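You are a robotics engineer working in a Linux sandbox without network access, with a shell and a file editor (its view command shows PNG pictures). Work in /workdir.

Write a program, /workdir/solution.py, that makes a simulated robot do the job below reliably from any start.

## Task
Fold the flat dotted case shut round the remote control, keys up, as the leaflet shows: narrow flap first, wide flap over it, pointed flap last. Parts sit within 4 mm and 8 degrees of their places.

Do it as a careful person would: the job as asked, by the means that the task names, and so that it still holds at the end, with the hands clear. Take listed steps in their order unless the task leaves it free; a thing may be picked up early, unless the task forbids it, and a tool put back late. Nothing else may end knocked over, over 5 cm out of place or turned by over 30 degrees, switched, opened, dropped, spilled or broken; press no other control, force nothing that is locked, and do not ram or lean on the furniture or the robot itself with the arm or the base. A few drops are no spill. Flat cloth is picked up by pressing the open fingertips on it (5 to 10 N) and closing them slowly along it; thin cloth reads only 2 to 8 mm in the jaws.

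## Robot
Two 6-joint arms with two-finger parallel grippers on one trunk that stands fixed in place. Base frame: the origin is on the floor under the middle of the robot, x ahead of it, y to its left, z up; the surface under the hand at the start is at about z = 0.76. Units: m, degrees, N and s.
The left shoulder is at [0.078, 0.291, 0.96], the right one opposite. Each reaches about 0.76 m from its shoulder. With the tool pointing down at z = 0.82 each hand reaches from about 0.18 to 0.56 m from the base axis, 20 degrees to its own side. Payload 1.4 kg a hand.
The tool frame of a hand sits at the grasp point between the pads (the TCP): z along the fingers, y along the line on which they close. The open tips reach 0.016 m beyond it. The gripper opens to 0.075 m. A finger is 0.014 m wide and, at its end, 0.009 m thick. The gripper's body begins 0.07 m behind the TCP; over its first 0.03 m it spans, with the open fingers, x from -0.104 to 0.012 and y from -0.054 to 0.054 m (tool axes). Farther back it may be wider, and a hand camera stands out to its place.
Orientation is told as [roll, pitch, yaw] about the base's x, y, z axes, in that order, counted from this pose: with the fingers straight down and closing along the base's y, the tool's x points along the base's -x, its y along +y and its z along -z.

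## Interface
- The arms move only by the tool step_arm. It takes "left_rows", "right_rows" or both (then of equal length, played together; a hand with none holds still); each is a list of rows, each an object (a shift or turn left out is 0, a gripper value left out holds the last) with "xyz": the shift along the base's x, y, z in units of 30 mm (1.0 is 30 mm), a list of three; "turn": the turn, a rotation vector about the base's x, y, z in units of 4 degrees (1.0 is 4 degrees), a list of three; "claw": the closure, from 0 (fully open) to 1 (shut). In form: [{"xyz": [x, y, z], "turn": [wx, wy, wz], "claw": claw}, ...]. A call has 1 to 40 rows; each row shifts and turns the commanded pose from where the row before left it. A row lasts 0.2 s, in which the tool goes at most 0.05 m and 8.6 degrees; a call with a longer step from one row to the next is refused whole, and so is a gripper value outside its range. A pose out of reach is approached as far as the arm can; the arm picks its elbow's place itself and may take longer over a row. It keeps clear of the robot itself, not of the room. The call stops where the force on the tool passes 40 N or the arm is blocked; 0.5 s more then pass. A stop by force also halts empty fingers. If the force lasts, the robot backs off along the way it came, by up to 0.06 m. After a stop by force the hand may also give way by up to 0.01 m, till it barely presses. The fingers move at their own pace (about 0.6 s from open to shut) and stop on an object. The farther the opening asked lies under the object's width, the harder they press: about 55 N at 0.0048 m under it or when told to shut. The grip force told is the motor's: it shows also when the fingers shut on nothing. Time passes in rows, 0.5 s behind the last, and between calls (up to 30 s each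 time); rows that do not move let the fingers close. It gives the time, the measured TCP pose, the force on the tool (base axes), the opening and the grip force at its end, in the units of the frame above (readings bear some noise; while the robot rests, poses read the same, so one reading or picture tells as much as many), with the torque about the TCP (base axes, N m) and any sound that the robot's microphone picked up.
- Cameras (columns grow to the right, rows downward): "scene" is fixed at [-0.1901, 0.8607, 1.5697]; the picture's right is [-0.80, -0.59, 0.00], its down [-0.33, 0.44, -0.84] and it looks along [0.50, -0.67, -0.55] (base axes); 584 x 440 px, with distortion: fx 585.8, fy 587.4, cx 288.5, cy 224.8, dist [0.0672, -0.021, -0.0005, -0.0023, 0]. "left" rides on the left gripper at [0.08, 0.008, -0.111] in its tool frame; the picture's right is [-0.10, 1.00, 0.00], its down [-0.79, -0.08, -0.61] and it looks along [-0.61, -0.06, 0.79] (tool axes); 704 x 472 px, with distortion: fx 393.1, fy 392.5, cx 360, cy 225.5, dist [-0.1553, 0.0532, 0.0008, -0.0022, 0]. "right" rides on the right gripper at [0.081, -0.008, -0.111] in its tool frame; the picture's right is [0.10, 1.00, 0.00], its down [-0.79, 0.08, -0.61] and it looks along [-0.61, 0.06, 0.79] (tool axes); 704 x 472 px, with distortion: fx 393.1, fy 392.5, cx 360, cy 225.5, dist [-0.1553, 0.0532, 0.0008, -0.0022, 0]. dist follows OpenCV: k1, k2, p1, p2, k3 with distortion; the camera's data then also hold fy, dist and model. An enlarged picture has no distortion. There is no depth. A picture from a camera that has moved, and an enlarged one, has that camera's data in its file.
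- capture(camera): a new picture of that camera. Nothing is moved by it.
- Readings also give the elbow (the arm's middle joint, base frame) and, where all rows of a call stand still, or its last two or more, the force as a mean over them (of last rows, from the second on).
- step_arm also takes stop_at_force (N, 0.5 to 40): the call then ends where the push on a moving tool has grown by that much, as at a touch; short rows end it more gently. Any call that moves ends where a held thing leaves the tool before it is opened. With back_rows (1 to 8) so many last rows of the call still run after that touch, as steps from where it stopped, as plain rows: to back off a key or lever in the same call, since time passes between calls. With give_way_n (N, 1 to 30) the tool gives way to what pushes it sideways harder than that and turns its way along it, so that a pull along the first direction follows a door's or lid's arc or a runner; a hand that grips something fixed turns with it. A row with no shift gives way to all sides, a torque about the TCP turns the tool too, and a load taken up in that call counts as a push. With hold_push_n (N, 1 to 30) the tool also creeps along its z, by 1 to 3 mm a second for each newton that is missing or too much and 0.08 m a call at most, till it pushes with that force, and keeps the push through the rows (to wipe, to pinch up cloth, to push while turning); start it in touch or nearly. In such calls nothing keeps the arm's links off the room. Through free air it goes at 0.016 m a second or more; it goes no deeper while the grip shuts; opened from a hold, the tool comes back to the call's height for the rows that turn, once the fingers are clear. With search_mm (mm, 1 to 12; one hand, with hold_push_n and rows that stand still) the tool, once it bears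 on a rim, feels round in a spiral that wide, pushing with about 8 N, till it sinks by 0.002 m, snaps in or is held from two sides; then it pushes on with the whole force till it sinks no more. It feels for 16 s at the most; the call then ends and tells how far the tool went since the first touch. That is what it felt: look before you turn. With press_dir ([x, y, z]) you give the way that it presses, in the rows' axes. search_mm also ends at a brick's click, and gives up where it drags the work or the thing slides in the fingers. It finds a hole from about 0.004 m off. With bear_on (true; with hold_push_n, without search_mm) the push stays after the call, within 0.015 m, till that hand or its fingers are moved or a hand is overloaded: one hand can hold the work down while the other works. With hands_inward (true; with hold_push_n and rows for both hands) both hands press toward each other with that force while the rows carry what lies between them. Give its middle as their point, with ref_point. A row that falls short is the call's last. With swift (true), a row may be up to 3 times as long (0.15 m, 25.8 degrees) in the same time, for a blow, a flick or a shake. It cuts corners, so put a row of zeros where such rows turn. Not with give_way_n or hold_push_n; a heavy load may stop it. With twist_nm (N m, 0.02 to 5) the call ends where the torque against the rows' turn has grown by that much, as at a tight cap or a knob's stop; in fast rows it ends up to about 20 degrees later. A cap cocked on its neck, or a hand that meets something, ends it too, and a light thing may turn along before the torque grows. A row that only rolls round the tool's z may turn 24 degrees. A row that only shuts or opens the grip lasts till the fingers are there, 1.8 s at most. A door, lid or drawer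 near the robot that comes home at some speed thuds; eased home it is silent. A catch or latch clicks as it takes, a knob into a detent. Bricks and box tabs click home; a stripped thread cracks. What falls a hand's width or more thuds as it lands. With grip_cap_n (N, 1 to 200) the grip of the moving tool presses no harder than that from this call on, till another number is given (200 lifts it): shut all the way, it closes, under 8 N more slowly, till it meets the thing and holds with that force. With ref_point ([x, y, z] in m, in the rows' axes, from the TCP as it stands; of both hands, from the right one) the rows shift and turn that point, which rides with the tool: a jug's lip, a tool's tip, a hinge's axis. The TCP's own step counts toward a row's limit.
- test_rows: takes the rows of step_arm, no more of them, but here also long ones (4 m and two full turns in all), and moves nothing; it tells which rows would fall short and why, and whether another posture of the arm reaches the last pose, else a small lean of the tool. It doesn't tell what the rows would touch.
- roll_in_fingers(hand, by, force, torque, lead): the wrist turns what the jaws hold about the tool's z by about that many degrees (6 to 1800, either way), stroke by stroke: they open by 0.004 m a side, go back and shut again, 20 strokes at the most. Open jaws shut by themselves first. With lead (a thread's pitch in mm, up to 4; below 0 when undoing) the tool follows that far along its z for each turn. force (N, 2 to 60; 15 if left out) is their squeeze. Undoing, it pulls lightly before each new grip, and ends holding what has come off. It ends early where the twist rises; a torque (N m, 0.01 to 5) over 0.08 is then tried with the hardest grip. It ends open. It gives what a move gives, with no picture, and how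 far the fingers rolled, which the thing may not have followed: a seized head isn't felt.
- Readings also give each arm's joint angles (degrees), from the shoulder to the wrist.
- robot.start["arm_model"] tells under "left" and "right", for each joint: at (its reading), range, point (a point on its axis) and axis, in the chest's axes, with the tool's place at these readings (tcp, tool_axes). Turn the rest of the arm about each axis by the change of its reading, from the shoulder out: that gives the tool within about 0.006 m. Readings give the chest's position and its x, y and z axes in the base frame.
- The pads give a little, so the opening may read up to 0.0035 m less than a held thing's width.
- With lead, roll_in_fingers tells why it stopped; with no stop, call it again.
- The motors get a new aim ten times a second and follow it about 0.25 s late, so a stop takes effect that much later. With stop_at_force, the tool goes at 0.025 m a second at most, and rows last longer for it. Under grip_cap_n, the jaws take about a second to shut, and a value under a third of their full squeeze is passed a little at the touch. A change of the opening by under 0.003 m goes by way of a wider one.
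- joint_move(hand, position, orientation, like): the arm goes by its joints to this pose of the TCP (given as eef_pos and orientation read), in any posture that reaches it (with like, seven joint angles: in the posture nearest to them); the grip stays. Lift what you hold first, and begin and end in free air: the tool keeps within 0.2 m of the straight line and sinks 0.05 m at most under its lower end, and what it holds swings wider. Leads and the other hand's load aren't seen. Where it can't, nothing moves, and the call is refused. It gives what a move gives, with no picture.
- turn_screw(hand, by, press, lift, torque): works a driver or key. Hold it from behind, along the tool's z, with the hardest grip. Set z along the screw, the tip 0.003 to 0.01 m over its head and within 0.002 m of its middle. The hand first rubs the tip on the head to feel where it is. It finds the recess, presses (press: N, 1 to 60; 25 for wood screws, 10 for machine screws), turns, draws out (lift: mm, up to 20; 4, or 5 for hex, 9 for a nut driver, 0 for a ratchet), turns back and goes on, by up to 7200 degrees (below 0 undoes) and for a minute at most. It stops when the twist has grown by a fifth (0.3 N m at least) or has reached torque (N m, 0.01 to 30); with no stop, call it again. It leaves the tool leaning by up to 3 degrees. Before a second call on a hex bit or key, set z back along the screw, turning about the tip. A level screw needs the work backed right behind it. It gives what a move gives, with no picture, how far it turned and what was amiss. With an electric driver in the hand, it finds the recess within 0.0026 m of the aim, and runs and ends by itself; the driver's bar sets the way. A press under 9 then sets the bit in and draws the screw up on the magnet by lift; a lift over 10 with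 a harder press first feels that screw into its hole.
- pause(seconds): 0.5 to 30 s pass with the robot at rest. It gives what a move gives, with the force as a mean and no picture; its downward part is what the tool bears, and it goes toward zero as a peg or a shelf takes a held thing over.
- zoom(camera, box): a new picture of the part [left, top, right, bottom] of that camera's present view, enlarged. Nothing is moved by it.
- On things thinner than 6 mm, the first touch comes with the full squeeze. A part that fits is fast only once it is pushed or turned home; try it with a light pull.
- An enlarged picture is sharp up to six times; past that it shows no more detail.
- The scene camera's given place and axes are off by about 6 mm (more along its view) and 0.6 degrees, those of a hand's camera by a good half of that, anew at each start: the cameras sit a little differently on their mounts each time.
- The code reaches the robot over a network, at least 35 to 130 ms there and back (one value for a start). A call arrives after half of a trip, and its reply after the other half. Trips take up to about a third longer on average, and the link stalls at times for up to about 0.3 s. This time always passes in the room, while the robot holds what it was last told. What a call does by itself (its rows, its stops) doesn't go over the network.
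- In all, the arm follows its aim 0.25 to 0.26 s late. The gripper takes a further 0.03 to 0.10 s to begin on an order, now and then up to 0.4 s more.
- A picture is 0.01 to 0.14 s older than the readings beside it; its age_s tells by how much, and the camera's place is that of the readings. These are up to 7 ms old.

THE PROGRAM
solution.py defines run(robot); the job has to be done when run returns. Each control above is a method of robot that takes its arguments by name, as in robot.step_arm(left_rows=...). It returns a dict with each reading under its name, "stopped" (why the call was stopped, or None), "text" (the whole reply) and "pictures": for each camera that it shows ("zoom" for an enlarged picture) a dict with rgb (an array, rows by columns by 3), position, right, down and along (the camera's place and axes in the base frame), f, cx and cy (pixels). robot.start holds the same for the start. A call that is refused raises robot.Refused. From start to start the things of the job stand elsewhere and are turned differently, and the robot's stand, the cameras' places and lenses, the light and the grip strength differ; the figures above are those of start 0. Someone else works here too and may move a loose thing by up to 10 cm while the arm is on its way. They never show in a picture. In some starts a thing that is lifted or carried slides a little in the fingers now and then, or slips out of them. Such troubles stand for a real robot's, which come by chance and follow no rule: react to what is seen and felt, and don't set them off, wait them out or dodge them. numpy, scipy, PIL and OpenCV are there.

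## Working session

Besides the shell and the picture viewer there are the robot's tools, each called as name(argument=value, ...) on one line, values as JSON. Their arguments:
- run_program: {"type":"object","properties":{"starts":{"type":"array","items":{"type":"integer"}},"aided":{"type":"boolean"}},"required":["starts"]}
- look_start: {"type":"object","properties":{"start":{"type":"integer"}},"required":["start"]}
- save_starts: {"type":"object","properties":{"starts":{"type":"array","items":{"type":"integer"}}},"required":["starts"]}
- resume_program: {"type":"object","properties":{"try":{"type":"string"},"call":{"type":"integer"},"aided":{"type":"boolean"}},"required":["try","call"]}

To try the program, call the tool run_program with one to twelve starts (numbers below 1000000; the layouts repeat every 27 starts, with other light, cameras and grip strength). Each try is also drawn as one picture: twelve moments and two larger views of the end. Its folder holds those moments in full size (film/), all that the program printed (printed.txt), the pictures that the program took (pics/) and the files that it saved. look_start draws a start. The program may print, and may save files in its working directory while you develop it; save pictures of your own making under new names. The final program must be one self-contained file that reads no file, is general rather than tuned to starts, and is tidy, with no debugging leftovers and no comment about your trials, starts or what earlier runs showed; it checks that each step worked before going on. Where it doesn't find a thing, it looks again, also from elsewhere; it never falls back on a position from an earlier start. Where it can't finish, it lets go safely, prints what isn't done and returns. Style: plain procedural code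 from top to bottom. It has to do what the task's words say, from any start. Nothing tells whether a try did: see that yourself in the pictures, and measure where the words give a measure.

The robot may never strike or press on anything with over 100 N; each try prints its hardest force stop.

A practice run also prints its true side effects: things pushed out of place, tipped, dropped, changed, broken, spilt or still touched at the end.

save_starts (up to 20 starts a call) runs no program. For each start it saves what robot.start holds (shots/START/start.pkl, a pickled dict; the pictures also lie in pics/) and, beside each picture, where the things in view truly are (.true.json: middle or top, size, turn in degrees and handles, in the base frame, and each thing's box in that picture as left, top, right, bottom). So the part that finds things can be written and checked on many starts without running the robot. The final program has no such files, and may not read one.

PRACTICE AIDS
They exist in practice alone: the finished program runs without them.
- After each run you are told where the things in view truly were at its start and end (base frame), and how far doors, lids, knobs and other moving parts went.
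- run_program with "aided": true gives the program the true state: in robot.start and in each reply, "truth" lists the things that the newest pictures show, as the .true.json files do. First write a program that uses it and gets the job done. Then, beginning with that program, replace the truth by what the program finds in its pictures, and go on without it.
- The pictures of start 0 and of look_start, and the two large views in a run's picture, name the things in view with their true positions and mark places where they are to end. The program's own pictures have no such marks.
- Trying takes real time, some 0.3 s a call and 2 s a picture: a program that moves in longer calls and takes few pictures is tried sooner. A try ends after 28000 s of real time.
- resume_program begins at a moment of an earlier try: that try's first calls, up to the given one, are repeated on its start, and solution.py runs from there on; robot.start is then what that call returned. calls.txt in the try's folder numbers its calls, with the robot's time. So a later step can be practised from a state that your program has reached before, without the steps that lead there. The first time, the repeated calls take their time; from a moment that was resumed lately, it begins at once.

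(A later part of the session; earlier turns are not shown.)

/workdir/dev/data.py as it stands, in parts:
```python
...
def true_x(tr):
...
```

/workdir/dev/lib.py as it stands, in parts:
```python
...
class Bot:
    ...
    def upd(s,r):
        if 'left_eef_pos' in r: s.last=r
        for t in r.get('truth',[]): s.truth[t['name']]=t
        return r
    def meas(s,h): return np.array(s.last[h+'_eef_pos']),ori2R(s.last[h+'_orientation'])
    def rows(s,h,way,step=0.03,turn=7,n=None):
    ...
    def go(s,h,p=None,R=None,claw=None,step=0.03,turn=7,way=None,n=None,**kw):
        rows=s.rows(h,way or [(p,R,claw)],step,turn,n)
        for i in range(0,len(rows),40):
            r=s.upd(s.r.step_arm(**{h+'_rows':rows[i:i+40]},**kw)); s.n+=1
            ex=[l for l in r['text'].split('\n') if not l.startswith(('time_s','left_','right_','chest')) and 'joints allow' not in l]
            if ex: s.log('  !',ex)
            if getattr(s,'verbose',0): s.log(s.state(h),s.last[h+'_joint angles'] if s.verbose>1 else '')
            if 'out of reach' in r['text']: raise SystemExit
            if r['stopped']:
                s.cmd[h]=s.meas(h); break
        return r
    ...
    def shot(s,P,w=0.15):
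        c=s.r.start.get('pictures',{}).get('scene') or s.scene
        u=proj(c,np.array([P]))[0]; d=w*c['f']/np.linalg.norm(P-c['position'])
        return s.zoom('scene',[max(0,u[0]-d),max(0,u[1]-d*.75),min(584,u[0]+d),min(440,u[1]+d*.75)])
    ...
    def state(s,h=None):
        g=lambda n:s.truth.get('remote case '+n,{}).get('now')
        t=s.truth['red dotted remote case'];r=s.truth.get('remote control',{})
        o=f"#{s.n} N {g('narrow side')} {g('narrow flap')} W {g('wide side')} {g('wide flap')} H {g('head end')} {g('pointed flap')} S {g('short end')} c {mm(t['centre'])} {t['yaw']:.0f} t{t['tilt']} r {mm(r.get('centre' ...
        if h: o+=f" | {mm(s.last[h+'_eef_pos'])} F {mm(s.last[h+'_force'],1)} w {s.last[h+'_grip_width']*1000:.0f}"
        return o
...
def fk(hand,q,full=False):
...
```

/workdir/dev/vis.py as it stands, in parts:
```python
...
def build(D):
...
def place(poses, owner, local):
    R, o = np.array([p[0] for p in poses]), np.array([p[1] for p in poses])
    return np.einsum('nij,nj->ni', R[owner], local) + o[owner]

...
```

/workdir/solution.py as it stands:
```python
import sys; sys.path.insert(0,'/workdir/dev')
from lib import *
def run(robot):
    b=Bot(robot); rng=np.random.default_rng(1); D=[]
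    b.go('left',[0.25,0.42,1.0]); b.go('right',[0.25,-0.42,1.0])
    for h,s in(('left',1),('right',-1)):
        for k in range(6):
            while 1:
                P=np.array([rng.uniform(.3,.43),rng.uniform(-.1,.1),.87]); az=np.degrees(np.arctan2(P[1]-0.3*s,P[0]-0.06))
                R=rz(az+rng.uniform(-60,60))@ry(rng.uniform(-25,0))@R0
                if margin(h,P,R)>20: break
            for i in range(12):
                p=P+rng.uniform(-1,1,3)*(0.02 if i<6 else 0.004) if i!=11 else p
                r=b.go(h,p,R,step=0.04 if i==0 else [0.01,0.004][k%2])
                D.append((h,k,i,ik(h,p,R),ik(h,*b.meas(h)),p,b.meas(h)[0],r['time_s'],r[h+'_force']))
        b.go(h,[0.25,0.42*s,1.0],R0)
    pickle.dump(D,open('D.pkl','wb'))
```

View /workdir/pics/a.png

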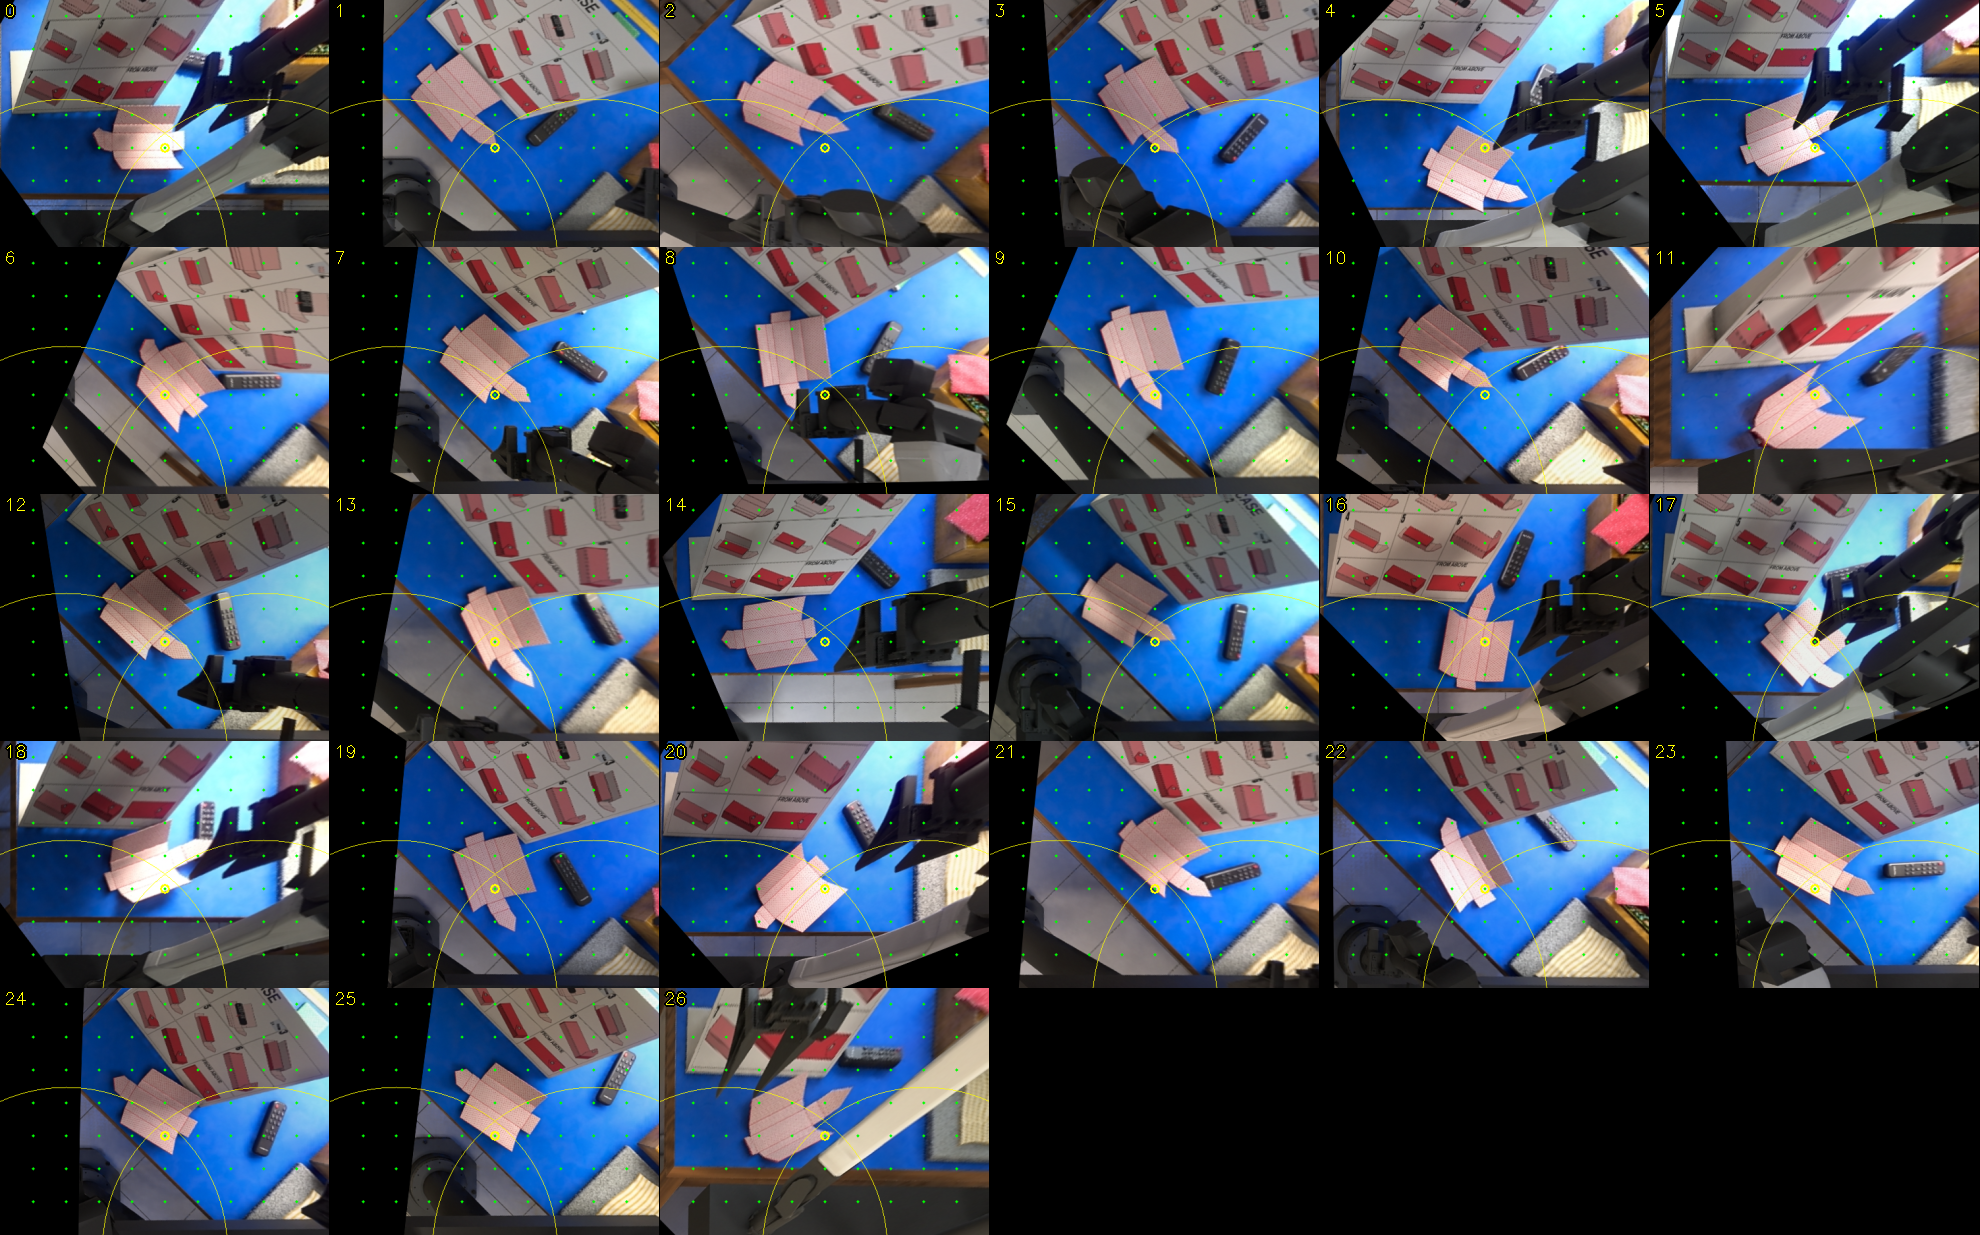

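```bash
mkdir -p /workdir/src && cd /workdir/src && cat > p1_model.py <<'E'
"""Fold the flat dotted case shut round the remote control.

The case, the remote and the leaflet are modelled as solids and fitted to the edges in the pictures. The same fit
learns how far the arms and cameras are off. Every fold is planned from the fitted state and looked at afterwards.
Lengths are in metres and angles in degrees.
"""
from itertools import product
from types import SimpleNamespace

import cv2
import numpy as np
from numpy.linalg import norm
from scipy.spatial import ConvexHull
from scipy.spatial.transform import Rotation

st = SimpleNamespace()


class Trouble(Exception):
    pass


# ---------------------------------------------------------------- geometry

X, Y, UP = np.eye(3)
DOWNWARD = np.diag([-1.0, 1.0, -1.0])
TABLE_Z = 0.76


def spin(vector):
    return cv2.Rodrigues(np.radians(np.asarray(vector, float)))[0]


def spin_between(start, end):
    return np.degrees(Rotation.from_matrix(end @ start.T).as_rotvec())


def euler(angles):
    return spin(UP * angles[2]) @ spin(Y * angles[1]) @ spin(X * angles[0])


def euler_of(R):
    return Rotation.from_matrix(R).as_euler("xyz", degrees=True)


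def wrap(angle):
    return (angle + 180) % 360 - 180


def heading(vector):
    return np.degrees(np.arctan2(vector[1], vector[0]))


def ray_at(outward, elevation):
    return outward * np.cos(np.radians(elevation)) + UP * np.sin(np.radians(elevation))


# ---------------------------------------------------------------- the arms

SIDE = {"left": 1, "right": -1}
JOINT_LOW = np.array([-148, -88, 14, -88, 2, -118.0])
JOINT_HIGH = np.array([173, 118, 175, 88, 178, 118.0])
JOINT_AT = np.array([[0.06, 0, 0.919], [0.08, 0, 0.96], [0.08, 0, 1.224], [0.02, 0, 1.469], [0.02, 0, 1.543],
                     [0.02, 0, 1.543]])
JOINT_PLAY = np.array([0.27, 0.75, 0.52, 0.36, 0.24, 0.38])
TIP = 0.016
MAX_OPENING = 0.075


def chain(hand, q):
    """Tool position and axes, and each joint's point and axis."""
    s = SIDE[hand]
    R, shift, points, axes = np.eye(3), np.zeros(3), [], []
    for at, axis, angle in zip(JOINT_AT + Y * 0.3 * s, (-s * UP, Y, Y, Y, -s * X, Y), q):
        points.append(R @ at + shift)
        axes.append(R @ axis)
        R = R @ spin(axis * angle)
        shift = points[-1] - R @ at
    return R @ [0.064, 0.1337 * s, 1.543] + shift, R @ spin(X * 90 * s), np.array(points), np.array(axes)


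def forward(hand, q):
    return chain(hand, q)[:2]


def inverse(hand, p, R):
    s = SIDE[hand]
    wrist = p - R @ [0.044, 0, 0.1663] - [0.06, 0.3 * s, 0.96]
    azimuth = np.arctan2(wrist[1], wrist[0])
    out = np.array([np.cos(azimuth), np.sin(azimuth), 0])
    pitch = np.arctan2(R[:, 2] @ out, R[2, 2]) % (2 * np.pi)
    r, h = wrist @ out - 0.02 - 0.074 * np.sin(pitch), wrist[2] - 0.074 * np.cos(pitch)
    upper, fore = 0.264, 0.25224
    cosine = (r * r + h * h - upper ** 2 - fore ** 2) / (2 * upper * fore)
    if abs(cosine) > 1:
        return None
    shoulder = np.arctan2(r, h) - np.arctan2(fore * np.sqrt(1 - cosine ** 2), upper + fore * cosine)
    elbow = np.arccos(cosine) + np.radians(13.76)
    ahead = np.cos(pitch) * out - np.sin(pitch) * UP
    lean = np.pi / 2 + s * np.arcsin(R[1, 2] * out[0] - R[0, 2] * out[1])
    roll = -s * np.arctan2(ahead @ -R[:, 1], ahead @ R[:, 0])
    return np.degrees([-s * azimuth, shoulder, elbow, pitch - shoulder - elbow, lean, roll])


def weight_torques(hand, q):
    p, R, points, axes = chain(hand, q)
    masses = [(1.2, (points[1] + points[2]) / 2, 2), (1.0, (points[2] + points[3]) / 2, 3), (0.45, points[3], 4),
              (0.4, points[4], 5), (0.7, p - R @ [0.044, 0, 0.1], 6)]
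    return sum(9.81 * mass * (np.arange(6) < carried) * ((at - points)[:, 0] * axes[:, 1] - (at - points)[:, 1] * axes[:, 0])
               for mass, at, carried in masses)


# ---------------------------------------------------------------- what is estimated

CASE, CREASES, REMOTE, LEAFLET, JITTER = (np.arange(*r) for r in ((0, 6), (6, 13), (13, 19), (19, 25), (25, 31)))
MOUNT = {"left": np.arange(31, 37), "right": np.arange(37, 43), "scene": np.arange(43, 49)}
OFFSET = {"left": np.arange(49, 55), "right": np.arange(55, 61)}
SAG = {"left": np.arange(61, 67), "right": np.arange(67, 73)}
POSE_STEP = [1e-4] * 3 + [0.03] * 3
STEP = np.array(POSE_STEP + [0.03] * 7 + POSE_STEP * 6 + [0.03] * 24)
PLANAR = [0, 1, 5]


def assume(indices, values, spreads):
    """Forget what was known of these quantities and start from the given values."""
    st.x[indices] = values
    st.P[indices, :] = st.P[:, indices] = 0
    st.P[indices, indices] = np.square(spreads)


def doubt(indices, spreads):
    st.P[indices, indices] += np.square(spreads)


def spread(indices):
    return np.sqrt(st.P[indices, indices])


def assume_on_table(thing, place, yaw, metres, degrees):
    assume(thing, [place[0], place[1], TABLE_Z, 0, 0, yaw], [metres, metres, 0.0002, 0.1, 0.05, degrees])


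def joint_error(hand, q, x):
    return x[OFFSET[hand]] + x[SAG[hand]] * weight_torques(hand, q)


def pose_of(thing):
    return st.x[thing[:3]], euler(st.x[thing[3:]])


# ---------------------------------------------------------------- the things as solids

TABLE, PINK, RED, BLACK, PAPER = range(5)
(BASE, NARROW_SIDE, NARROW_FLAP, WIDE_SIDE, WIDE_FLAP, SHORT_END, HEAD_END, POINTED_FLAP,
 REMOTE_BODY, LEAFLET_BODY) = range(10)
PANELS = list(range(8))
NAME = ["base", "narrow side", "narrow flap", "wide side", "wide flap", "short end", "head end", "pointed flap"]
SKIN = 0.0014
HINGE_Z = 0.0017
LENGTH = [0, 0.0234, 0.044, 0.0273, 0.0548, 0.0283, 0.0313, 0.062]
HALF_WIDTH = [0, 0.0908, 0.0908, 0.0908, 0.0908, 0.0287, 0.0287, 0.027]
HINGE = {NARROW_SIDE: (BASE, -90, 0.027), NARROW_FLAP: (NARROW_SIDE, 0, LENGTH[NARROW_SIDE]),
         WIDE_SIDE: (BASE, 90, 0.027), WIDE_FLAP: (WIDE_SIDE, 0, LENGTH[WIDE_SIDE]),
         SHORT_END: (BASE, 180, 0.093), HEAD_END: (BASE, 0, 0.093), POINTED_FLAP: (HEAD_END, 0, LENGTH[HEAD_END])}


def solid(rings, spacing=0.008):
    """The convex hull of some outlines, with points along those outlines."""
    rings = np.array(rings, float)
    points, ways = [], []
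    for ring in rings:
        for a, b in zip(ring, np.roll(ring, -1, 0)):
            n = max(1, round(norm(b - a) / spacing))
            points += [a + (b - a) * (i + 0.5) / n for i in range(n)]
            ways += [(b - a) / n] * n
    planes = np.unique(ConvexHull(rings.reshape(-1, 3)).equations.round(6), axis=0)
    return SimpleNamespace(planes=planes, points=np.array(points), ways=np.array(ways))


def sheet(outline):
    return solid([[(a, b, z) for a, b in outline] for z in (-SKIN, SKIN)])


def rectangle(start, end, half):
    return [(start, -half), (end, -half), (end, half), (start, half)]


def remote_ring(inset, z, corner=0.013):
    return [np.array([a * (0.0875 - corner), b * (0.023 - corner), z]) + spin(UP * (90 * k + t))[:, 0] * (corner - inset)
            for k, (a, b) in enumerate([(1, 1), (-1, 1), (-1, -1), (1, -1)]) for t in (0, 30, 60, 90)]


SOLIDS = ([sheet(rectangle(-0.093, 0.093, 0.027))]
          + [sheet(rectangle(0, LENGTH[i], HALF_WIDTH[i])) for i in range(1, 7)]
          + [sheet([(0, -0.027), (0.03, -0.027), (LENGTH[POINTED_FLAP], 0), (0.03, 0.027), (0, 0.027)]),
             solid([remote_ring(0.003, 0), remote_ring(0, 0.004), remote_ring(0, 0.011), remote_ring(0.003, 0.015)]),
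             solid([[(0.0965 * s, -0.21, 0), (0.0965 * s, 0.21, 0), (0, 0.21, 0.265), (0, -0.21, 0.265)] for s in (1, -1)],
                   0.02)])


def crease(panel):
    return CREASES[panel - 1]


def frames(x):
    """Axes and origin of each solid. A panel's x runs away from its crease and its z out of its inner face."""
    R = euler(x[CASE[3:]])
    poses = [(R, x[CASE[:3]] + R[:, 2] * HINGE_Z)]
    for panel, (parent, turn, reach) in HINGE.items():
        R, origin = poses[parent]
        R = R @ spin(UP * turn)
        poses.append((R @ spin(-Y * x[crease(panel)]), origin + R[:, 0] * reach))
    return poses + [(euler(x[thing[3:]]), x[thing[:3]]) for thing in (REMOTE, LEAFLET)]


def placed(poses, owner, local):
    R, origin = np.array([pose[0] for pose in poses]), np.array([pose[1] for pose in poses])
    return np.einsum("nij,nj->ni", R[owner], local) + origin[owner]


def cast(eye, rays, poses, parts):
    """What each ray meets first: its colour, its distance and the solid."""
    colour, depth, owner = np.full(len(rays), TABLE), np.full(len(rays), 9.0), np.full(len(rays), -1)
    for part in parts:
        R, origin = poses[part]
        planes = SOLIDS[part].planes
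        slope = rays @ R @ planes[:, :3].T
        t = -(planes[:, :3] @ ((eye - origin) @ R) + planes[:, 3]) / np.where(slope == 0, 1e-9, slope)
        enter = np.where(slope < 0, t, -9)
        near = enter.max(1)
        hit = (near < np.where(slope >= 0, t, 9).min(1)) & (near < depth) & (near > 0)
        inner = planes[enter[hit].argmax(1), 2] > 0.9
        colour[hit] = {REMOTE_BODY: BLACK, LEAFLET_BODY: PAPER}.get(part, np.where(inner, PINK, RED))
        depth[hit], owner[hit] = near[hit], part
    return colour, depth, owner


E
cat > p2_vision.py <<'E'
# ---------------------------------------------------------------- pictures

SHADE = np.array([[10, 80, 190], [215, 180, 175], [165, 35, 45], [45, 45, 45], [190, 190, 190.0]])
CONTRAST = np.zeros((5, 5, 3))
for (one, other), weights in {(TABLE, PINK): (1, 0, -1), (TABLE, RED): (1, 0, -1), (TABLE, BLACK): (1, 0, -1),
                              (TABLE, PAPER): (1, 0, -1), (PINK, RED): (1, -1.25, 0), (BLACK, PINK): (1, 0, 0),
                              (BLACK, RED): (1, -1, 0)}.items():
    CONTRAST[one, other], CONTRAST[other, one] = weights, -np.array(weights)

FINGER_HULLS = [[(0.007, 0, 0.016), (-0.009, 0, 0.016), (0.007, 0.003, 0.016), (-0.009, 0.003, 0.016),
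                 (0.008, 0, -0.014), (-0.03, 0, -0.014), (0.008, 0.007, -0.014), (-0.03, 0.007, -0.014)],
                [(0.008, 0, -0.014), (-0.03, 0, -0.014), (0.008, 0.007, -0.014), (-0.03, 0.007, -0.014),
                 (0.009, 0, -0.066), (-0.085, 0, -0.066), (0.009, 0.029, -0.066), (-0.085, 0.029, -0.066)]]
FINGER_EDGES = [((4.9, 2.74, 16), (7, 6.32, -13.9), 14), ((7, 6.32, -13.9), (7, 21.4, -50), 14),
                ((-52.7, 0, -50), (-26.7, 0, -10), 10), ((-26.7, 0, -10), (-7.5, 0, 16), 8),
                ((-7.5, 0, 16), (4.9, 0, 16), 5), ((4.9, 0, 16), (4.9, 2.74, 16), 1)]


def camera_pose(pic, x):
    """Where the camera truly was, by the estimate x."""
    R = pic.axes @ spin(x[MOUNT[pic.name][3:]])
    eye = pic.eye + pic.axes @ x[MOUNT[pic.name][:3]]
    if pic.name in SIDE:
        p, tool = forward(pic.name, pic.q + x[OFFSET[pic.name]] + x[SAG[pic.name]] * pic.torques)
        turn = tool @ pic.tool[1].T
        eye, R = p + turn @ (eye - pic.tool[0]), turn @ R
    return eye + x[JITTER[:3]], R @ spin(x[JITTER[3:]])


def project(pic, camera, points):
    local = (points - camera[0]) @ camera[1]
    a, b = (local[:, :2] / np.maximum(local[:, 2:], 0.01)).clip(-1.6, 1.6).T
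    k1, k2, p1, p2, k3 = pic.dist
    r = a * a + b * b
    gain = 1 + r * (k1 + r * (k2 + r * k3))
    return np.c_[a * gain + 2 * p1 * a * b + p2 * (r + 2 * a * a), b * gain + p1 * (r + 2 * b * b) + 2 * p2 * a * b] * pic.f + pic.c


def sample(image, uv):
    flat = uv.reshape(len(uv), -1, 2).astype(np.float32)
    values = cv2.remap(image, flat[..., 0], flat[..., 1], cv2.INTER_LINEAR)
    return values.reshape(uv.shape[:-1] + image.shape[2:])


def in_view(pic, uv):
    return sample(pic.clear, uv) > 0.99


def fixed_camera(pic, x):
    """The camera's pose in the frame of its hand."""
    p, R = pic.tool
    return (pic.eye + pic.axes @ x[MOUNT[pic.name][:3]] - p) @ R, R.T @ pic.axes @ spin(x[MOUNT[pic.name][3:]])


def blank_fingers(pic):
    hulls = [(np.array(hull) + Y * pic.opening / 2) * [1, s, 1] for hull in FINGER_HULLS for s in (1, -1)]
    hulls.append(np.array(list(product((0.012, -0.1), (-0.056, 0.056), (-0.058, -0.085)))))
    mask = np.zeros(pic.rgb.shape[:2], np.uint8)
    for hull in hulls:
        cv2.fillConvexPoly(mask, cv2.convexHull(project(pic, fixed_camera(pic, st.x), hull).astype(np.int32)), 1)
    grow = 2 * int(4 + 4000 * spread(MOUNT[pic.name][0])) + 1
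    pic.clear[cv2.dilate(mask, np.ones((grow, grow), np.uint8)) > 0] = 0


def soft(value):
    return 0.5 + 0.5 * np.tanh(value)


def picture_from(name, data, reply):
    pic = SimpleNamespace(name=name, eye=np.array(data["position"]), dist=data.get("dist", np.zeros(5)),
                          axes=np.array([data["right"], data["down"], data["along"]]).T,
                          f=np.array([data["f"], data.get("fy", data["f"])]), c=np.array([data["cx"], data["cy"]]),
                          rgb=cv2.GaussianBlur(data["rgb"].astype(np.float32), (0, 0), 0.7))
    pic.clear = np.zeros(pic.rgb.shape[:2], np.float32)
    pic.clear[4:-4, 4:-4] = 1
    r, g, b = cv2.GaussianBlur(pic.rgb, (0, 0), 1.0).transpose(2, 0, 1)
    blue = soft(((b - r) / (b + r + 20) - 0.25) / 0.12)
    rosy = soft(((r - g) / (r + g + 40) - 0.03) / 0.02) * soft((r - b) / (r + b + 40) / 0.03 + 0.5)
    red = rosy * soft(((r - g) / (r + g + 20) - 0.33) / 0.08)
    grey = (1 - blue) * (1 - rosy)
    pic.likeness = np.dstack([blue, rosy - red, red, grey])
    if name in SIDE:
        pic.q = read_joints(name, reply)
        pic.tool, pic.torques = forward(name, pic.q), weight_torques(name, pic.q)
        pic.opening = reply[name + "_grip_width"]
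        blank_fingers(pic)
    assume(JITTER, 0, [0.0005] * 3 + [0.12] * 3)
    return pic


def read_joints(hand, reply):
    q = inverse(hand, np.array(reply[hand + "_eef_pos"]), euler(reply[hand + "_orientation"]) @ DOWNWARD)
    return np.delete(reply[hand + "_joint angles"], 2) if q is None else q


def edge_points(pic, x, parts):
    """The points on the outlines of these solids at which the picture should show an edge or a crease line."""
    poses, camera = frames(x), camera_pose(pic, x)
    owner = np.concatenate([np.full(len(SOLIDS[part].points), part) for part in parts])
    local, way = np.vstack([SOLIDS[part].points for part in parts]), np.vstack([SOLIDS[part].ways for part in parts])
    line = (owner > BASE) & (owner <= POINTED_FLAP) & (local[:, 0] == 0) & (local[:, 2] > 0)
    local[line, 0] = SKIN * np.tan(np.radians(x[crease(owner[line])]) / 2)
    points = placed(poses, owner, local)
    tangent = placed(poses, owner, local + way) - points
    distance = norm(points - camera[0], axis=1)
    ray = (points - camera[0]) / distance[:, None]
    aside = np.cross(ray, tangent)
    aside /= norm(aside, axis=1)[:, None] * pic.f[0]
    colour, depth, _ = cast(camera[0], np.vstack([ray + aside * k for k in (-3.5, -0.6, 0.6, 3.5)]), poses, st.present)
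    far, near, near_other, far_other = colour.reshape(4, -1)
    weights = CONTRAST[far, far_other]
    step = ((SHADE[near_other] - SHADE[near]) * weights).sum(1) > 0.5 * ((SHADE[far_other] - SHADE[far]) * weights).sum(1)
    step &= ~line
    line &= (far == PINK) & (far_other == PINK)
    weights[line] = CONTRAST[PINK, RED]
    uv = project(pic, camera, points)
    along = project(pic, camera, points + tangent / 2) - project(pic, camera, points - tangent / 2)
    normal = along[:, ::-1] * [-1, 1] / (norm(along, axis=1)[:, None] + 1e-9)
    normal *= np.sign(((project(pic, camera, points + aside * distance[:, None]) - uv) * normal).sum(1))[:, None]
    keep = (step | line) & (depth.reshape(4, -1)[1:3].min(0) > distance - 0.003)
    keep &= (ray @ camera[1][:, 2] > 0.55) & in_view(pic, uv)
    return SimpleNamespace(owner=owner[keep], local=local[keep], uv=uv[keep], along=along[keep], normal=normal[keep],
                           weights=weights[keep], line=line[keep])


def best_offsets(score, liking):
    """For each row the place of the best peak, counted from the middle, and its liking."""
    k = liking[:, 1:-1].argmax(1) + 1
    rows = np.arange(len(k))
    before, top, after = score[rows, k - 1], score[rows, k], score[rows, k + 1]
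    fine = np.clip((after - before) / (2 * (2 * top - before - after) + 1e-6), -0.5, 0.5)
    return k - score.shape[1] // 2 + fine, liking[rows, k] * (top >= before) * (top >= after)


def find_edges(pic, edges, reach):
    offsets = np.arange(-reach - 3, reach + 4)
    grid = (edges.uv[:, None, None] + offsets[None, :, None, None] * edges.normal[:, None, None]
            + np.linspace(-0.5, 0.5, 9)[None, None, :, None] * edges.along[:, None, None])
    rgb = sample(pic.rgb, grid)
    value = (rgb * edges.weights[:, None, None]).sum(3)
    level = rgb.max(3).mean(2)
    rise = np.median(value[:, 4:-2] - value[:, 2:-4], axis=2)
    ridge = np.sort(value[:, 3:-3] - (value[:, :-6] + value[:, 6:]) / 2, axis=2)[:, :, 2]
    score = np.where(edges.line[:, None], ridge, rise) * in_view(pic, grid[:, 3:-3, 4])
    level = np.maximum(level[:, :-6], level[:, 6:]) + 15
    shift, strength = best_offsets(score, score / level * np.exp(-0.5 * (offsets[3:-3] / reach) ** 2))
    return shift, strength > 0.04


def solve(x, across, shift, found, reach, active):
    """One robust step that joins the measured edge shifts with what is already known."""
    root = np.linalg.cholesky(st.P)
    J = np.array([across(x + STEP * (np.arange(len(x)) == k)) / STEP[k] for k in active]).T @ root[active]
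    prior, d = np.linalg.solve(root, x - st.x), np.zeros(len(x))
    for scale in np.array([1, 0.5, 0.3, 0.2, 0.2]) * (reach + 1):
        w = found / (1 + ((shift - J @ d) / scale) ** 2) ** 2 / (0.7 + 0.15 * reach) ** 2
        H = J.T @ (J * w[:, None]) + np.eye(len(x))
        d = np.linalg.solve(H, J.T @ (w * shift) - prior)
    P = root @ np.linalg.solve(H, root.T)
    return x + root @ d, (P + P.T) / 2, found & (abs(shift - J @ d) < 1.5)


def fit(pic, parts, x, reaches=(16, 10, 6, 4, 3)):
    """Fit these solids to the picture, beginning at x. Nothing is adopted yet."""
    active = np.r_[CASE, CREASES, REMOTE, LEAFLET, JITTER, MOUNT[pic.name]]
    if pic.name in SIDE:
        active = np.r_[active, OFFSET[pic.name], SAG[pic.name]]
    for reach in reaches:
        edges = edge_points(pic, x, parts)
        if len(edges.uv) < 10:
            return SimpleNamespace(x=st.x, P=st.P, share=0.0, seen=np.zeros(10), met=np.zeros(10))
        x, P, met = solve(x, lambda y: ((project(pic, camera_pose(pic, y), placed(frames(y), edges.owner, edges.local))
                                         - edges.uv) * edges.normal).sum(1), *find_edges(pic, edges, reach), reach, active)
        x[CREASES] = x[CREASES].clip(-3, 108)
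    return SimpleNamespace(x=x, P=P, share=met.mean(), edges=edges, hits=met, seen=np.bincount(edges.owner, minlength=10),
                           met=np.bincount(edges.owner[met], minlength=10))


def fit_fingers(pic):
    """Learn from the outline of the open fingers how the hand's camera sits."""
    spans = [(np.array(a) / 1000 + Y * pic.opening / 2, np.subtract(b, a) / 1000 / n, i, s)
             for a, b, n in FINGER_EDGES for i in range(n) for s in (1, -1)]
    points = np.array([(a + way * (i + 0.5)) * [1, s, 1] for a, way, i, s in spans])
    ways = np.array([way * [1, s, 1] * s for _, way, _, s in spans])
    mount, bright = MOUNT[pic.name], pic.rgb.max(2)

    def outline(x):
        camera = fixed_camera(pic, x)
        uv = project(pic, camera, points)
        along = project(pic, camera, points + ways / 10) - uv
        return uv, along[:, ::-1] * [-1, 1] / norm(along, axis=1)[:, None]

    def contrast(x):
        uv, normal = outline(x)
        return np.tanh((sample(bright, uv + 2 * normal) - sample(bright, uv - 2 * normal)) / 25).sum()

    tries = [st.x.copy() for _ in range(13 * 13 * 7)]
    for x, offset in zip(tries, product(np.linspace(-3, 3, 13), np.linspace(-3, 3, 13), np.linspace(-3, 3, 7))):
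        x[mount[:3]] += spread(mount[:3]) * offset
    x = max(tries, key=contrast)
    for reach in (5, 4, 3, 3):
        uv, normal = outline(x)
        values = sample(bright, uv[:, None] + np.arange(-reach - 1, reach + 2)[None, :, None] * normal[:, None])
        shift, strength = best_offsets(*[values[:, 2:] - values[:, :-2]] * 2)
        x, P, met = solve(x, lambda y: ((outline(y)[0] - uv) * normal).sum(1), shift, strength > 12, reach, mount)
    if met.mean() > 0.7:
        st.x, st.P = x, P
    return met.mean() > 0.7


def sweep(pic, layers, centre, radius, yaws, cell=0.004):
    """The best few places and yaws on the table for a set of marks, each layer being a picture and its points."""
    camera = camera_pose(pic, st.x)
    n = int(radius / cell) + 1
    pad = int(max(norm(points[:, :2], axis=1).max() for _, points in layers) / cell) + 2
    axis = np.arange(-n - pad, n + pad + 1) * cell
    ground = np.array([(a + centre[0], b + centre[1], TABLE_Z) for a in axis for b in axis])
    total = np.zeros((len(yaws), 2 * n + 1, 2 * n + 1), np.float32)
    for image, points in layers:
        levels = np.round(points[:, 2] / 0.005).astype(int)
        for level in set(levels):
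            uv = project(pic, camera, ground + UP * level * 0.005).reshape(len(axis), -1, 2)
            flat = sample(image * pic.clear, uv) / len(points)
            for k, yaw in enumerate(yaws):
                for i, j in np.round(points[levels == level] @ spin(UP * yaw).T / cell).astype(int)[:, :2] + pad:
                    total[k] += flat[i:i + 2 * n + 1, j:j + 2 * n + 1]
    found, m = [], int(0.02 / cell)
    for _ in range(4):
        k, i, j = np.unravel_index(total.argmax(), total.shape)
        found.append((total[k, i, j], np.array(centre[:2]) + np.array([i - n, j - n]) * cell, yaws[k]))
        total[abs(wrap(yaws - yaws[k])) < 25, max(0, i - m):i + m + 1, max(0, j - m):j + m + 1] = -9
    return found


def case_layers(pic):
    """Marks just inside the case's outline, which should be reddish, and just outside, which should be blue."""
    x = st.x.copy()
    x[CASE] = 0
    poses, inner, outer = frames(x), [], []
    for panel in PANELS:
        half = len(SOLIDS[panel].points) // 2
        points, ways = SOLIDS[panel].points[:half] * [1, 1, 0], SOLIDS[panel].ways[:half]
        out = np.cross(ways, UP) / norm(ways, axis=1)[:, None]
        inner.append(placed(poses, np.full(half, panel), points - out * 0.006))
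        outer.append(placed(poses, np.full(half, panel), points + out * 0.007))
    inner, outer = np.vstack(inner), np.vstack(outer)
    for a, b in product((-0.004, 0.004), repeat=2):
        outer = outer[cast(UP * 3, outer + [a, b, -3], poses, PANELS)[0] == TABLE]
    rosy = pic.likeness[..., PINK] + pic.likeness[..., RED] - pic.likeness[..., TABLE]
    return [(rosy, inner[::2]), (-rosy, outer)]


def remote_layers(pic):
    grey = pic.likeness[..., BLACK]
    return [(2 * grey - 1, np.array(remote_ring(0.007, 0.014) + [(a, b, 0.014) for a in np.linspace(-0.07, 0.07, 9)
                                                                  for b in (-0.016, 0, 0.016)])),
            (1 - 2 * grey, np.array(remote_ring(-0.012, 0.005) + [(a, b, 0.005) for a in np.linspace(-0.07, 0.07, 9)
                                                                   for b in (-0.034, 0.034)]))]


E
cat > p3_motion.py <<'E'
# ---------------------------------------------------------------- moving

def start_up(robot):
    st.robot, st.reply = robot, robot.start
    st.x, st.P = np.zeros(len(STEP)), np.eye(len(STEP))
    st.present, st.arm = list(PANELS), {}
    assume(CREASES, 13.5, [4, 1.5, 4, 1.5, 1.5, 2, 1.5])
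    assume(MOUNT["scene"], 0, [0.005, 0.005, 0.009, 0.5, 0.5, 0.5])
    for hand in SIDE:
        assume(MOUNT[hand], 0, [0.0022, 0.0022, 0.004, 0.25, 0.25, 0.25])
        assume(OFFSET[hand], 0, [1.5, 1.8, 1.8, 2.5, 1.8, 2.0])
        assume(SAG[hand], [0, 0.03, 0.03, 0.6, 0.4, 0], [0.01, 0.08, 0.08, 0.35, 0.6, 0.3])
        st.arm[hand] = SimpleNamespace(lead=np.array([-JOINT_PLAY, JOINT_PLAY]), way=np.zeros(6, int),
                                       command=forward(hand, read_joints(hand, st.reply)))


def joints_now(hand):
    q = read_joints(hand, st.reply)
    return q + joint_error(hand, q, st.x)


def tool_now(hand):
    return forward(hand, joints_now(hand))


def opening_now(hand):
    return st.reply[hand + "_grip_width"]


def play_rows(hand, rows, **options):
    """Send the rows. False where the arm stopped short of their end."""
    for first in range(0, len(rows), 40):
        st.reply = st.robot.step_arm(**{hand + "_rows": rows[first:first + 40]}, **options)
        if st.reply["stopped"] or "out of reach" in st.reply["text"]:
            st.arm[hand].command = forward(hand, read_joints(hand, st.reply))
            return False
    return True


def follow(hand, path, free=True, opening=None, **options):
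    """Run through these true joint angles, leading each joint by its friction in the way that it turns."""
    arm, rows, each = st.arm[hand], [], np.arange(6)
    before = start = read_joints(hand, st.reply)

    def aim(q):
        p, R = forward(hand, q + arm.lead[arm.way, each])
        shift, turn = p - arm.command[0], spin_between(arm.command[1], R)
        n = int(max(norm(shift) / 0.045, norm(turn) / 8)) + 1
        rows.extend({"xyz": list(shift / n / 0.03), "turn": list(turn / n / 4)} for _ in range(n))
        arm.command = p, R

    for q in path:
        q = q - joint_error(hand, q - joint_error(hand, q, st.x), st.x)
        way = np.where(abs(q - before) > 0.02, q > before, arm.way)
        sharp = ((way != arm.way) & (abs(q - before) > 0.12)).any()
        arm.way = way
        if sharp and len(path) > 1:
            aim(before)
        aim(q)
        before = q
    aim(before)
    if opening is not None:
        rows[0]["claw"] = float(np.clip(1 - opening / MAX_OPENING, 0, 1))
    done = play_rows(hand, rows, **options)
    if done and free:
        miss = (read_joints(hand, st.reply) - before) * (abs(before - start) > 0.02)
        arm.lead[arm.way, each] -= 0.6 * miss.clip(-0.5, 0.5)
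        arm.lead = arm.lead.clip([-JOINT_PLAY - 0.9, JOINT_PLAY - 0.9], [-JOINT_PLAY + 0.9, JOINT_PLAY + 0.9])
    return done


def between(start, end, step, turn):
    vector = spin_between(start[1], end[1])
    n = int(max(norm(end[0] - start[0]) / step, norm(vector) / turn)) + 1
    return [(start[0] + (end[0] - start[0]) * k / n, spin(vector * k / n) @ start[1]) for k in range(1, n + 1)]


def glide(hand, poses, step=0.012, turn=5, **options):
    """Move the tool through these poses on straight lines."""
    poses = [tool_now(hand)] + list(poses)
    path = [inverse(hand, *pose) for a, b in zip(poses, poses[1:]) for pose in between(a, b, step, turn)]
    if any(q is None for q in path):
        raise Trouble("a move is out of reach")
    return follow(hand, path, **options)


def settle(hand, pose, within=0.0006):
    for _ in range(4):
        if norm(tool_now(hand)[0] - pose[0]) < within:
            break
        glide(hand, [pose])


def set_jaws(hand, opening, force=200):
    claw = float(np.clip(1 - opening / MAX_OPENING, 0, 1))
    play_rows(hand, [{"claw": claw}] * (5 if force < 200 else 2), grip_cap_n=force)


def swing(hand, q, opening=None):
    """Go to these joint angles on a straight line in joint space."""
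    start = joints_now(hand)
    n = int(max(abs(q - start).max() / 7, norm(forward(hand, q)[0] - forward(hand, start)[0]) / 0.035)) + 1
    return follow(hand, [start + (q - start) * k / n for k in range(1, n + 1)], opening=opening)


def take_picture(name):
    st.reply = st.robot.capture(camera=name)
    if name in SIDE:
        doubt(OFFSET[name], [0.03, 0.03, 0.04, 0.08, 0.08, 0.08])
    return picture_from(name, st.reply["pictures"][name], st.reply)


E
cd /workdir && cat > dev/build.py <<'E'
import glob
def source(): return ''.join(open(f).read() for f in sorted(glob.glob('/workdir/src/p*.py')))
def load(g): exec(compile(source(),'/workdir/dev/all.py','exec'),g); open('/workdir/dev/all.py','w').write(source())
if __name__=='__main__': open('/workdir/solution.py','w').write(source())
E
cat > dev/t10.py <<'E'
import sys; sys.path.insert(0,'/workdir/dev')
import build,pickle,glob,time; build.load(globals())
import lib,data
np.set_printoptions(precision=2,suppress=True,linewidth=200)
q=np.array([10,20,90,40,70,30.])
for h in SIDE: print(forward(h,q)[0]-lib.fk(h,q)[0],abs(forward(h,q)[1]-lib.fk(h,q)[1]).max(),inverse(h,*forward(h,q)))
for s in(16,20,44):
    fs=sorted(glob.glob(f'runs/012_start{s}/p*_*t.pkl')); d=pickle.load(open(fs[0],'rb'))
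    start_up(SimpleNamespace(start=d['last'])); x0=data.true_x(d['truth']); assume_on_table(CASE,x0[:2],x0[5],0.02,3); seen=set()
    for f in fs:
        d=pickle.load(open(f,'rb')); h=d['cam']; t=time.time()
        pic=picture_from(h,d['pic'],d['last']); ff=None
        if pic.opening>0.07: ff=fit_fingers(pic)
        starts=[st.x]
        if h not in seen:
            starts=[]; seen.add(h)
            for sc,pl,yaw in sweep(pic,case_layers(pic),st.x[:2],0.06,st.x[5]+np.arange(-15,16,3)):
                x=st.x.copy(); x[:2]=pl; x[5]=yaw; starts.append(x)
        r=max((fit(pic,PANELS,x) for x in starts),key=lambda r:r.met.sum())
        a=camera_pose(pic,st.x); b=camera_pose(pic,r.x); inn=((r.x[:3]-b[0])@b[1]-(st.x[:3]-a[0])@a[1])*1000
        if r.share>0.6: st.x,st.P=r.x,r.P
        doubt(OFFSET[h], [0.03, 0.03, 0.04, 0.08, 0.08, 0.08])
        print(s,h[0],ff,f'{r.share:.2f} {time.time()-t:.1f}s innov',inn,'case',(st.x[:2]-x0[:2])*1000,f'{st.x[5]-x0[5]:.1f}')
    print(st.x[CREASES]-x0[6:13]); [print(h,st.x[OFFSET[h]],st.x[SAG[h]],st.x[MOUNT[h]]*[1e3,1e3,1e3,1,1,1]) for h in SIDE]
E
python3 dev/t10.py
```

```text
[-0. -0.  0.] 2.7755575615628914e-16 [10. 20. 90. 40. 70. 30.]
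[-0.  0.  0.] 2.7755575615628914e-16 [10. 20. 90. 40. 70. 30.]
16 l None 1.00 1.4s innov [-1.41 -2.77 -8.4 ] case [-1.6  -0.37] 0.2
16 l False 0.95 0.7s innov [ 4.5  -0.51 -2.08] case [-0.11 -0.77] -0.2
16 l None 0.89 0.3s innov [ 2.09 -2.61 -0.12] case [-0.94  1.37] -0.2
16 l False 0.96 0.7s innov [ 0.72  0.08 -0.6 ] case [-1.42  1.12] -0.2
16 l None 0.98 0.3s innov [ 1.67 -0.83  0.27] case [-1.73  1.18] -0.3
16 l False 0.89 0.8s innov [-0.1   0.63  1.63] case [-3.25  0.84] -0.5
16 l None 0.92 0.3s innov [ 0.62  0.55 -0.1 ] case [-3.1   0.89] -0.4
16 l False 0.96 1.1s innov [-0.11 -0.46 -0.26] case [-3.1   0.87] -0.4
16 l None 0.98 0.5s innov [ 0.58 -0.04 -0.07] case [-2.91  0.57] -0.4
16 l False 0.99 1.2s innov [-0.08  0.87  0.29] case [-3.02  1.09] -0.4
16 l None 0.94 0.5s innov [-0.15  0.6  -0.68] case [-2.84  1.11] -0.4
16 l False 0.92 1.0s innov [-1.3  -0.61 -0.97] case [-2.96  1.06] -0.5
16 l None 0.92 0.4s innov [ 0.82 -2.32 -0.76] case [-2.86  0.97] -0.5
16 l False 0.97 0.8s innov [-1.94  0.06 -0.14] case [-2.64  0.41] -0.5
16 r None 0.91 1.6s innov [ 0.67 -7.68  7.08] case [3.68 8.18] 1.0
16 r False 0.94 0.8s innov [-3.84 -2.18 -0.6 ] case [3.55 7.82] 1.0
16 r None 0.86 0.3s innov [-0.03 -0.78  0.12] case [3.97 8.45] 1.1
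16 r False 0.95 0.7s innov [-0.45  0.18 -0.56] case [3.03 7.24] 0.9
16 r None 0.86 0.4s innov [ 1.77 -1.31 -1.35] case [2.6  6.45] 0.8
16 r False 0.93 0.9s innov [1.83 1.08 0.23] case [2.76 6.35] 0.9
16 r None 1.00 0.5s innov [-0.11  1.44  0.91] case [2.63 6.01] 0.8
16 r False 0.95 1.1s innov [0.01 0.37 0.59] case [2.44 5.91] 0.8
16 r None 0.90 0.5s innov [-1.12 -1.36 -1.2 ] case [2.82 6.24] 0.9
16 r False 0.97 1.1s innov [ 0.3  -0.5  -1.14] case [2.93 6.4 ] 0.9
16 r None 0.86 0.5s innov [ 0.11 -1.32 -0.48] case [3.02 6.49] 0.9
16 r False 0.91 1.1s innov [0.51 0.28 0.9 ] case [2.95 6.33] 0.9
16 r None 0.91 0.5s innov [1.11 0.72 0.67] case [2.99 6.31] 0.9
16 r False 0.86 1.1s innov [1.05 0.49 0.59] case [3.  6.2] 0.9
[-0.22  0.36  0.11 -0.14 -0.3   0.09 -0.39]
left [-1.04 -0.4   0.92 -0.8   0.47 -0.57] [0.   0.02 0.02 0.65 0.04 0.  ] [-1.32 -0.89  6.08 -0.51  0.12  0.13]
right [ 0.31 -0.99  0.1  -1.8  -0.04  2.36] [0.   0.08 0.02 0.56 0.72 0.  ] [ 0.92  1.57 -5.81  0.04 -0.14 -0.1 ]
20 l None 0.92 1.9s innov [-3.23 -5.15  4.76] case [ 4.01 -0.79] 1.0
20 l False 0.93 1.1s innov [-3.37 -2.75 -2.02] case [2.88 1.47] 0.7
20 l None 0.93 0.5s innov [-3.   -2.4  -1.13] case [1.67 2.91] 0.8
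20 l False 0.92 0.9s innov [1.66 0.94 0.69] case [1.87 4.1 ] 0.8
20 l None 0.91 0.4s innov [ 0.33 -0.01  0.37] case [2.08 4.1 ] 0.6
20 l False 0.90 0.9s innov [0.06 0.86 1.64] case [0.87 4.03] 0.4
20 l None 0.92 0.3s innov [ 0.84 -0.26 -0.9 ] case [0.79 4.58] 0.4
20 l False 0.89 0.7s innov [ 0.62 -0.27 -0.03] case [0.99 4.7 ] 0.4
20 l None 0.89 0.4s innov [ 0.33  0.18 -0.13] case [1.11 4.56] 0.5
20 l False 0.96 0.7s innov [-0.12  0.7   0.55] case [1.04 5.08] 0.5
20 l None 0.88 0.3s innov [-0.64  0.08  0.13] case [1.08 4.89] 0.6
20 l False 0.92 0.7s innov [-1.39 -0.71 -0.83] case [1.08 4.82] 0.5
20 l None 0.94 0.3s innov [ 0.63 -2.11 -0.76] case [1.02 4.51] 0.5
20 l False 0.97 0.7s innov [-0.66 -0.74 -0.73] case [0.75 4.52] 0.4
20 r None 0.93 1.2s innov [-3.36 10.23 11.5 ] case [-1.92  0.21] -0.4
20 r False 0.90 0.7s innov [-1.72 -0.5   0.63] case [-1.91  0.15] -0.3
20 r None 0.90 0.4s innov [-1.04  0.95 -1.14] case [-2.87 -1.59] -0.6
20 r False 0.87 0.7s innov [-0.2   0.65 -0.32] case [-3.25 -2.33] -0.7
20 r None 0.92 0.3s innov [-0.17 -0.25 -0.11] case [-3.14 -2.22] -0.7
20 r False 0.94 0.8s innov [1.74 2.22 0.63] case [-3.01 -1.8 ] -0.7
20 r None 0.91 0.3s innov [ 1.38 -0.79 -0.17] case [-3.49 -2.19] -0.8
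20 r False 0.88 0.6s innov [-1.25 -1.39 -1.34] case [-3.18 -1.96] -0.7
20 r None 0.92 0.3s innov [ 2.15 -0.81  0.24] case [-3.33 -2.18] -0.7
20 r False 0.92 0.7s innov [-1.32 -1.83 -1.3 ] case [-3.42 -2.33] -0.8
20 r None 0.91 0.3s innov [1.13 0.66 1.69] case [-3.3  -2.58] -0.7
20 r False 0.89 0.7s innov [-0.47  0.67 -0.07] case [-3.34 -2.63] -0.7
20 r None 0.94 0.3s innov [0.84 0.37 0.64] case [-3.36 -2.75] -0.7
20 r False 0.87 0.7s innov [-0.02 -0.38 -0.99] case [-3.6  -3.09] -0.8
[ 0.03 -0.01  0.08 -0.12 -0.66  0.01 -0.06]
left [ 1.35 -0.8   0.43 -0.62  1.14 -1.56] [0.   0.04 0.02 0.88 0.57 0.  ] [ 2.46  0.92 -5.54 -0.2   0.22  0.12]
right [-1.31 -0.34  0.36  2.55 -0.07  1.03] [0.   0.03 0.04 0.48 0.72 0.  ] [-0.13 -2.12 -2.83 -0.22 -0.21 -0.13]
44 l None 0.98 1.3s innov [-19.81   1.43  -4.3 ] case [-21.76  -0.59] -1.2
44 l False 0.96 0.7s innov [-0.38  2.76 -1.24] case [-25.7    0.93] -0.6
44 l None 0.90 0.5s innov [ 1.97 -0.23 -1.85] case [-24.16  -0.16] 0.8
44 l False 0.95 0.9s innov [ 1.09  0.27 -0.67] case [-23.91  -0.3 ] 0.7
44 l None 0.88 0.3s innov [ 1.35 -0.83 -0.12] case [-24.33   0.01] 0.6
44 l False 0.89 0.9s innov [-1.45  1.43  1.58] case [-24.91   0.28] 0.6
44 l None 0.93 0.4s innov [1.15 0.85 0.44] case [-24.74   0.46] 0.6
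44 l False 0.84 0.7s innov [ 0.82 -0.21 -0.3 ] case [-24.64   0.25] 0.6
44 l None 0.84 0.3s innov [-0.44 -0.47 -0.09] case [-24.72   0.37] 0.6
44 l False 0.98 0.7s innov [0.11 0.3  0.57] case [-24.78   0.88] 0.6
44 l None 0.95 0.3s innov [0.05 0.49 0.11] case [-24.7    0.87] 0.7
44 l False 0.97 0.7s innov [-1.67 -0.45 -0.68] case [-24.61   0.62] 0.7
44 l None 0.79 0.3s innov [ 0.55 -1.61 -1.33] case [-24.78   0.5 ] 0.7
44 l False 0.98 0.6s innov [ 0.75 -0.78 -0.05] case [-24.69   0.48] 0.7
44 r None 0.92 1.2s innov [-16.61   6.85  14.89] case [-18.81   7.41] 2.1
44 r False 0.84 0.7s innov [ 0.63 -0.2   0.6 ] case [-18.65   7.73] 2.1
44 r None 0.93 0.3s innov [ 0.12 -0.22  0.07] case [-18.1    8.25] 2.2
44 r False 0.90 0.7s innov [-0.64 -0.3  -0.02] case [-18.38   8.16] 2.1
44 r None 0.96 0.4s innov [1.15 1.33 0.19] case [-18.15   8.26] 2.2
44 r False 0.95 0.7s innov [ 0.3   1.13 -0.01] case [-17.92   8.31] 2.2
44 r None 0.93 0.3s innov [-0.13  0.32 -0.26] case [-18.26   8.4 ] 2.2
44 r False 0.87 0.7s innov [-1.39 -1.27 -0.68] case [-17.96   8.37] 2.2
44 r None 0.94 0.3s innov [ 0.3  -0.62  0.13] case [-17.91   8.56] 2.2
44 r False 0.94 0.7s innov [-0.39  0.87 -0.19] case [-17.91   8.62] 2.3
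44 r None 0.86 0.3s innov [-0.1  -1.6  -0.53] case [-17.97   8.46] 2.2
44 r False 0.85 0.7s innov [1.14 0.15 1.6 ] case [-18.01   8.05] 2.2
44 r None 0.93 0.3s innov [1.44 0.59 0.58] case [-17.9    8.11] 2.2
44 r False 0.97 0.6s innov [0.56 0.64 0.4 ] case [-17.95   8.01] 2.3
[ 0.02  0.06 -0.35 -0.29 -0.54 -0.28  0.24]
left [-1.85 -0.12  1.38  4.45 -0.14  2.83] [ 0.   -0.    0.03  0.87  0.45  0.  ] [ 2.27 -0.9   4.13 -0.01 -0.06 -0.19]
right [ 1.74 -0.51  0.81  1.48  1.73 -0.23] [0.   0.03 0.02 0.39 0.52 0.  ] [-0.66  1.07 -1.78 -0.13  0.05  0.06]
```

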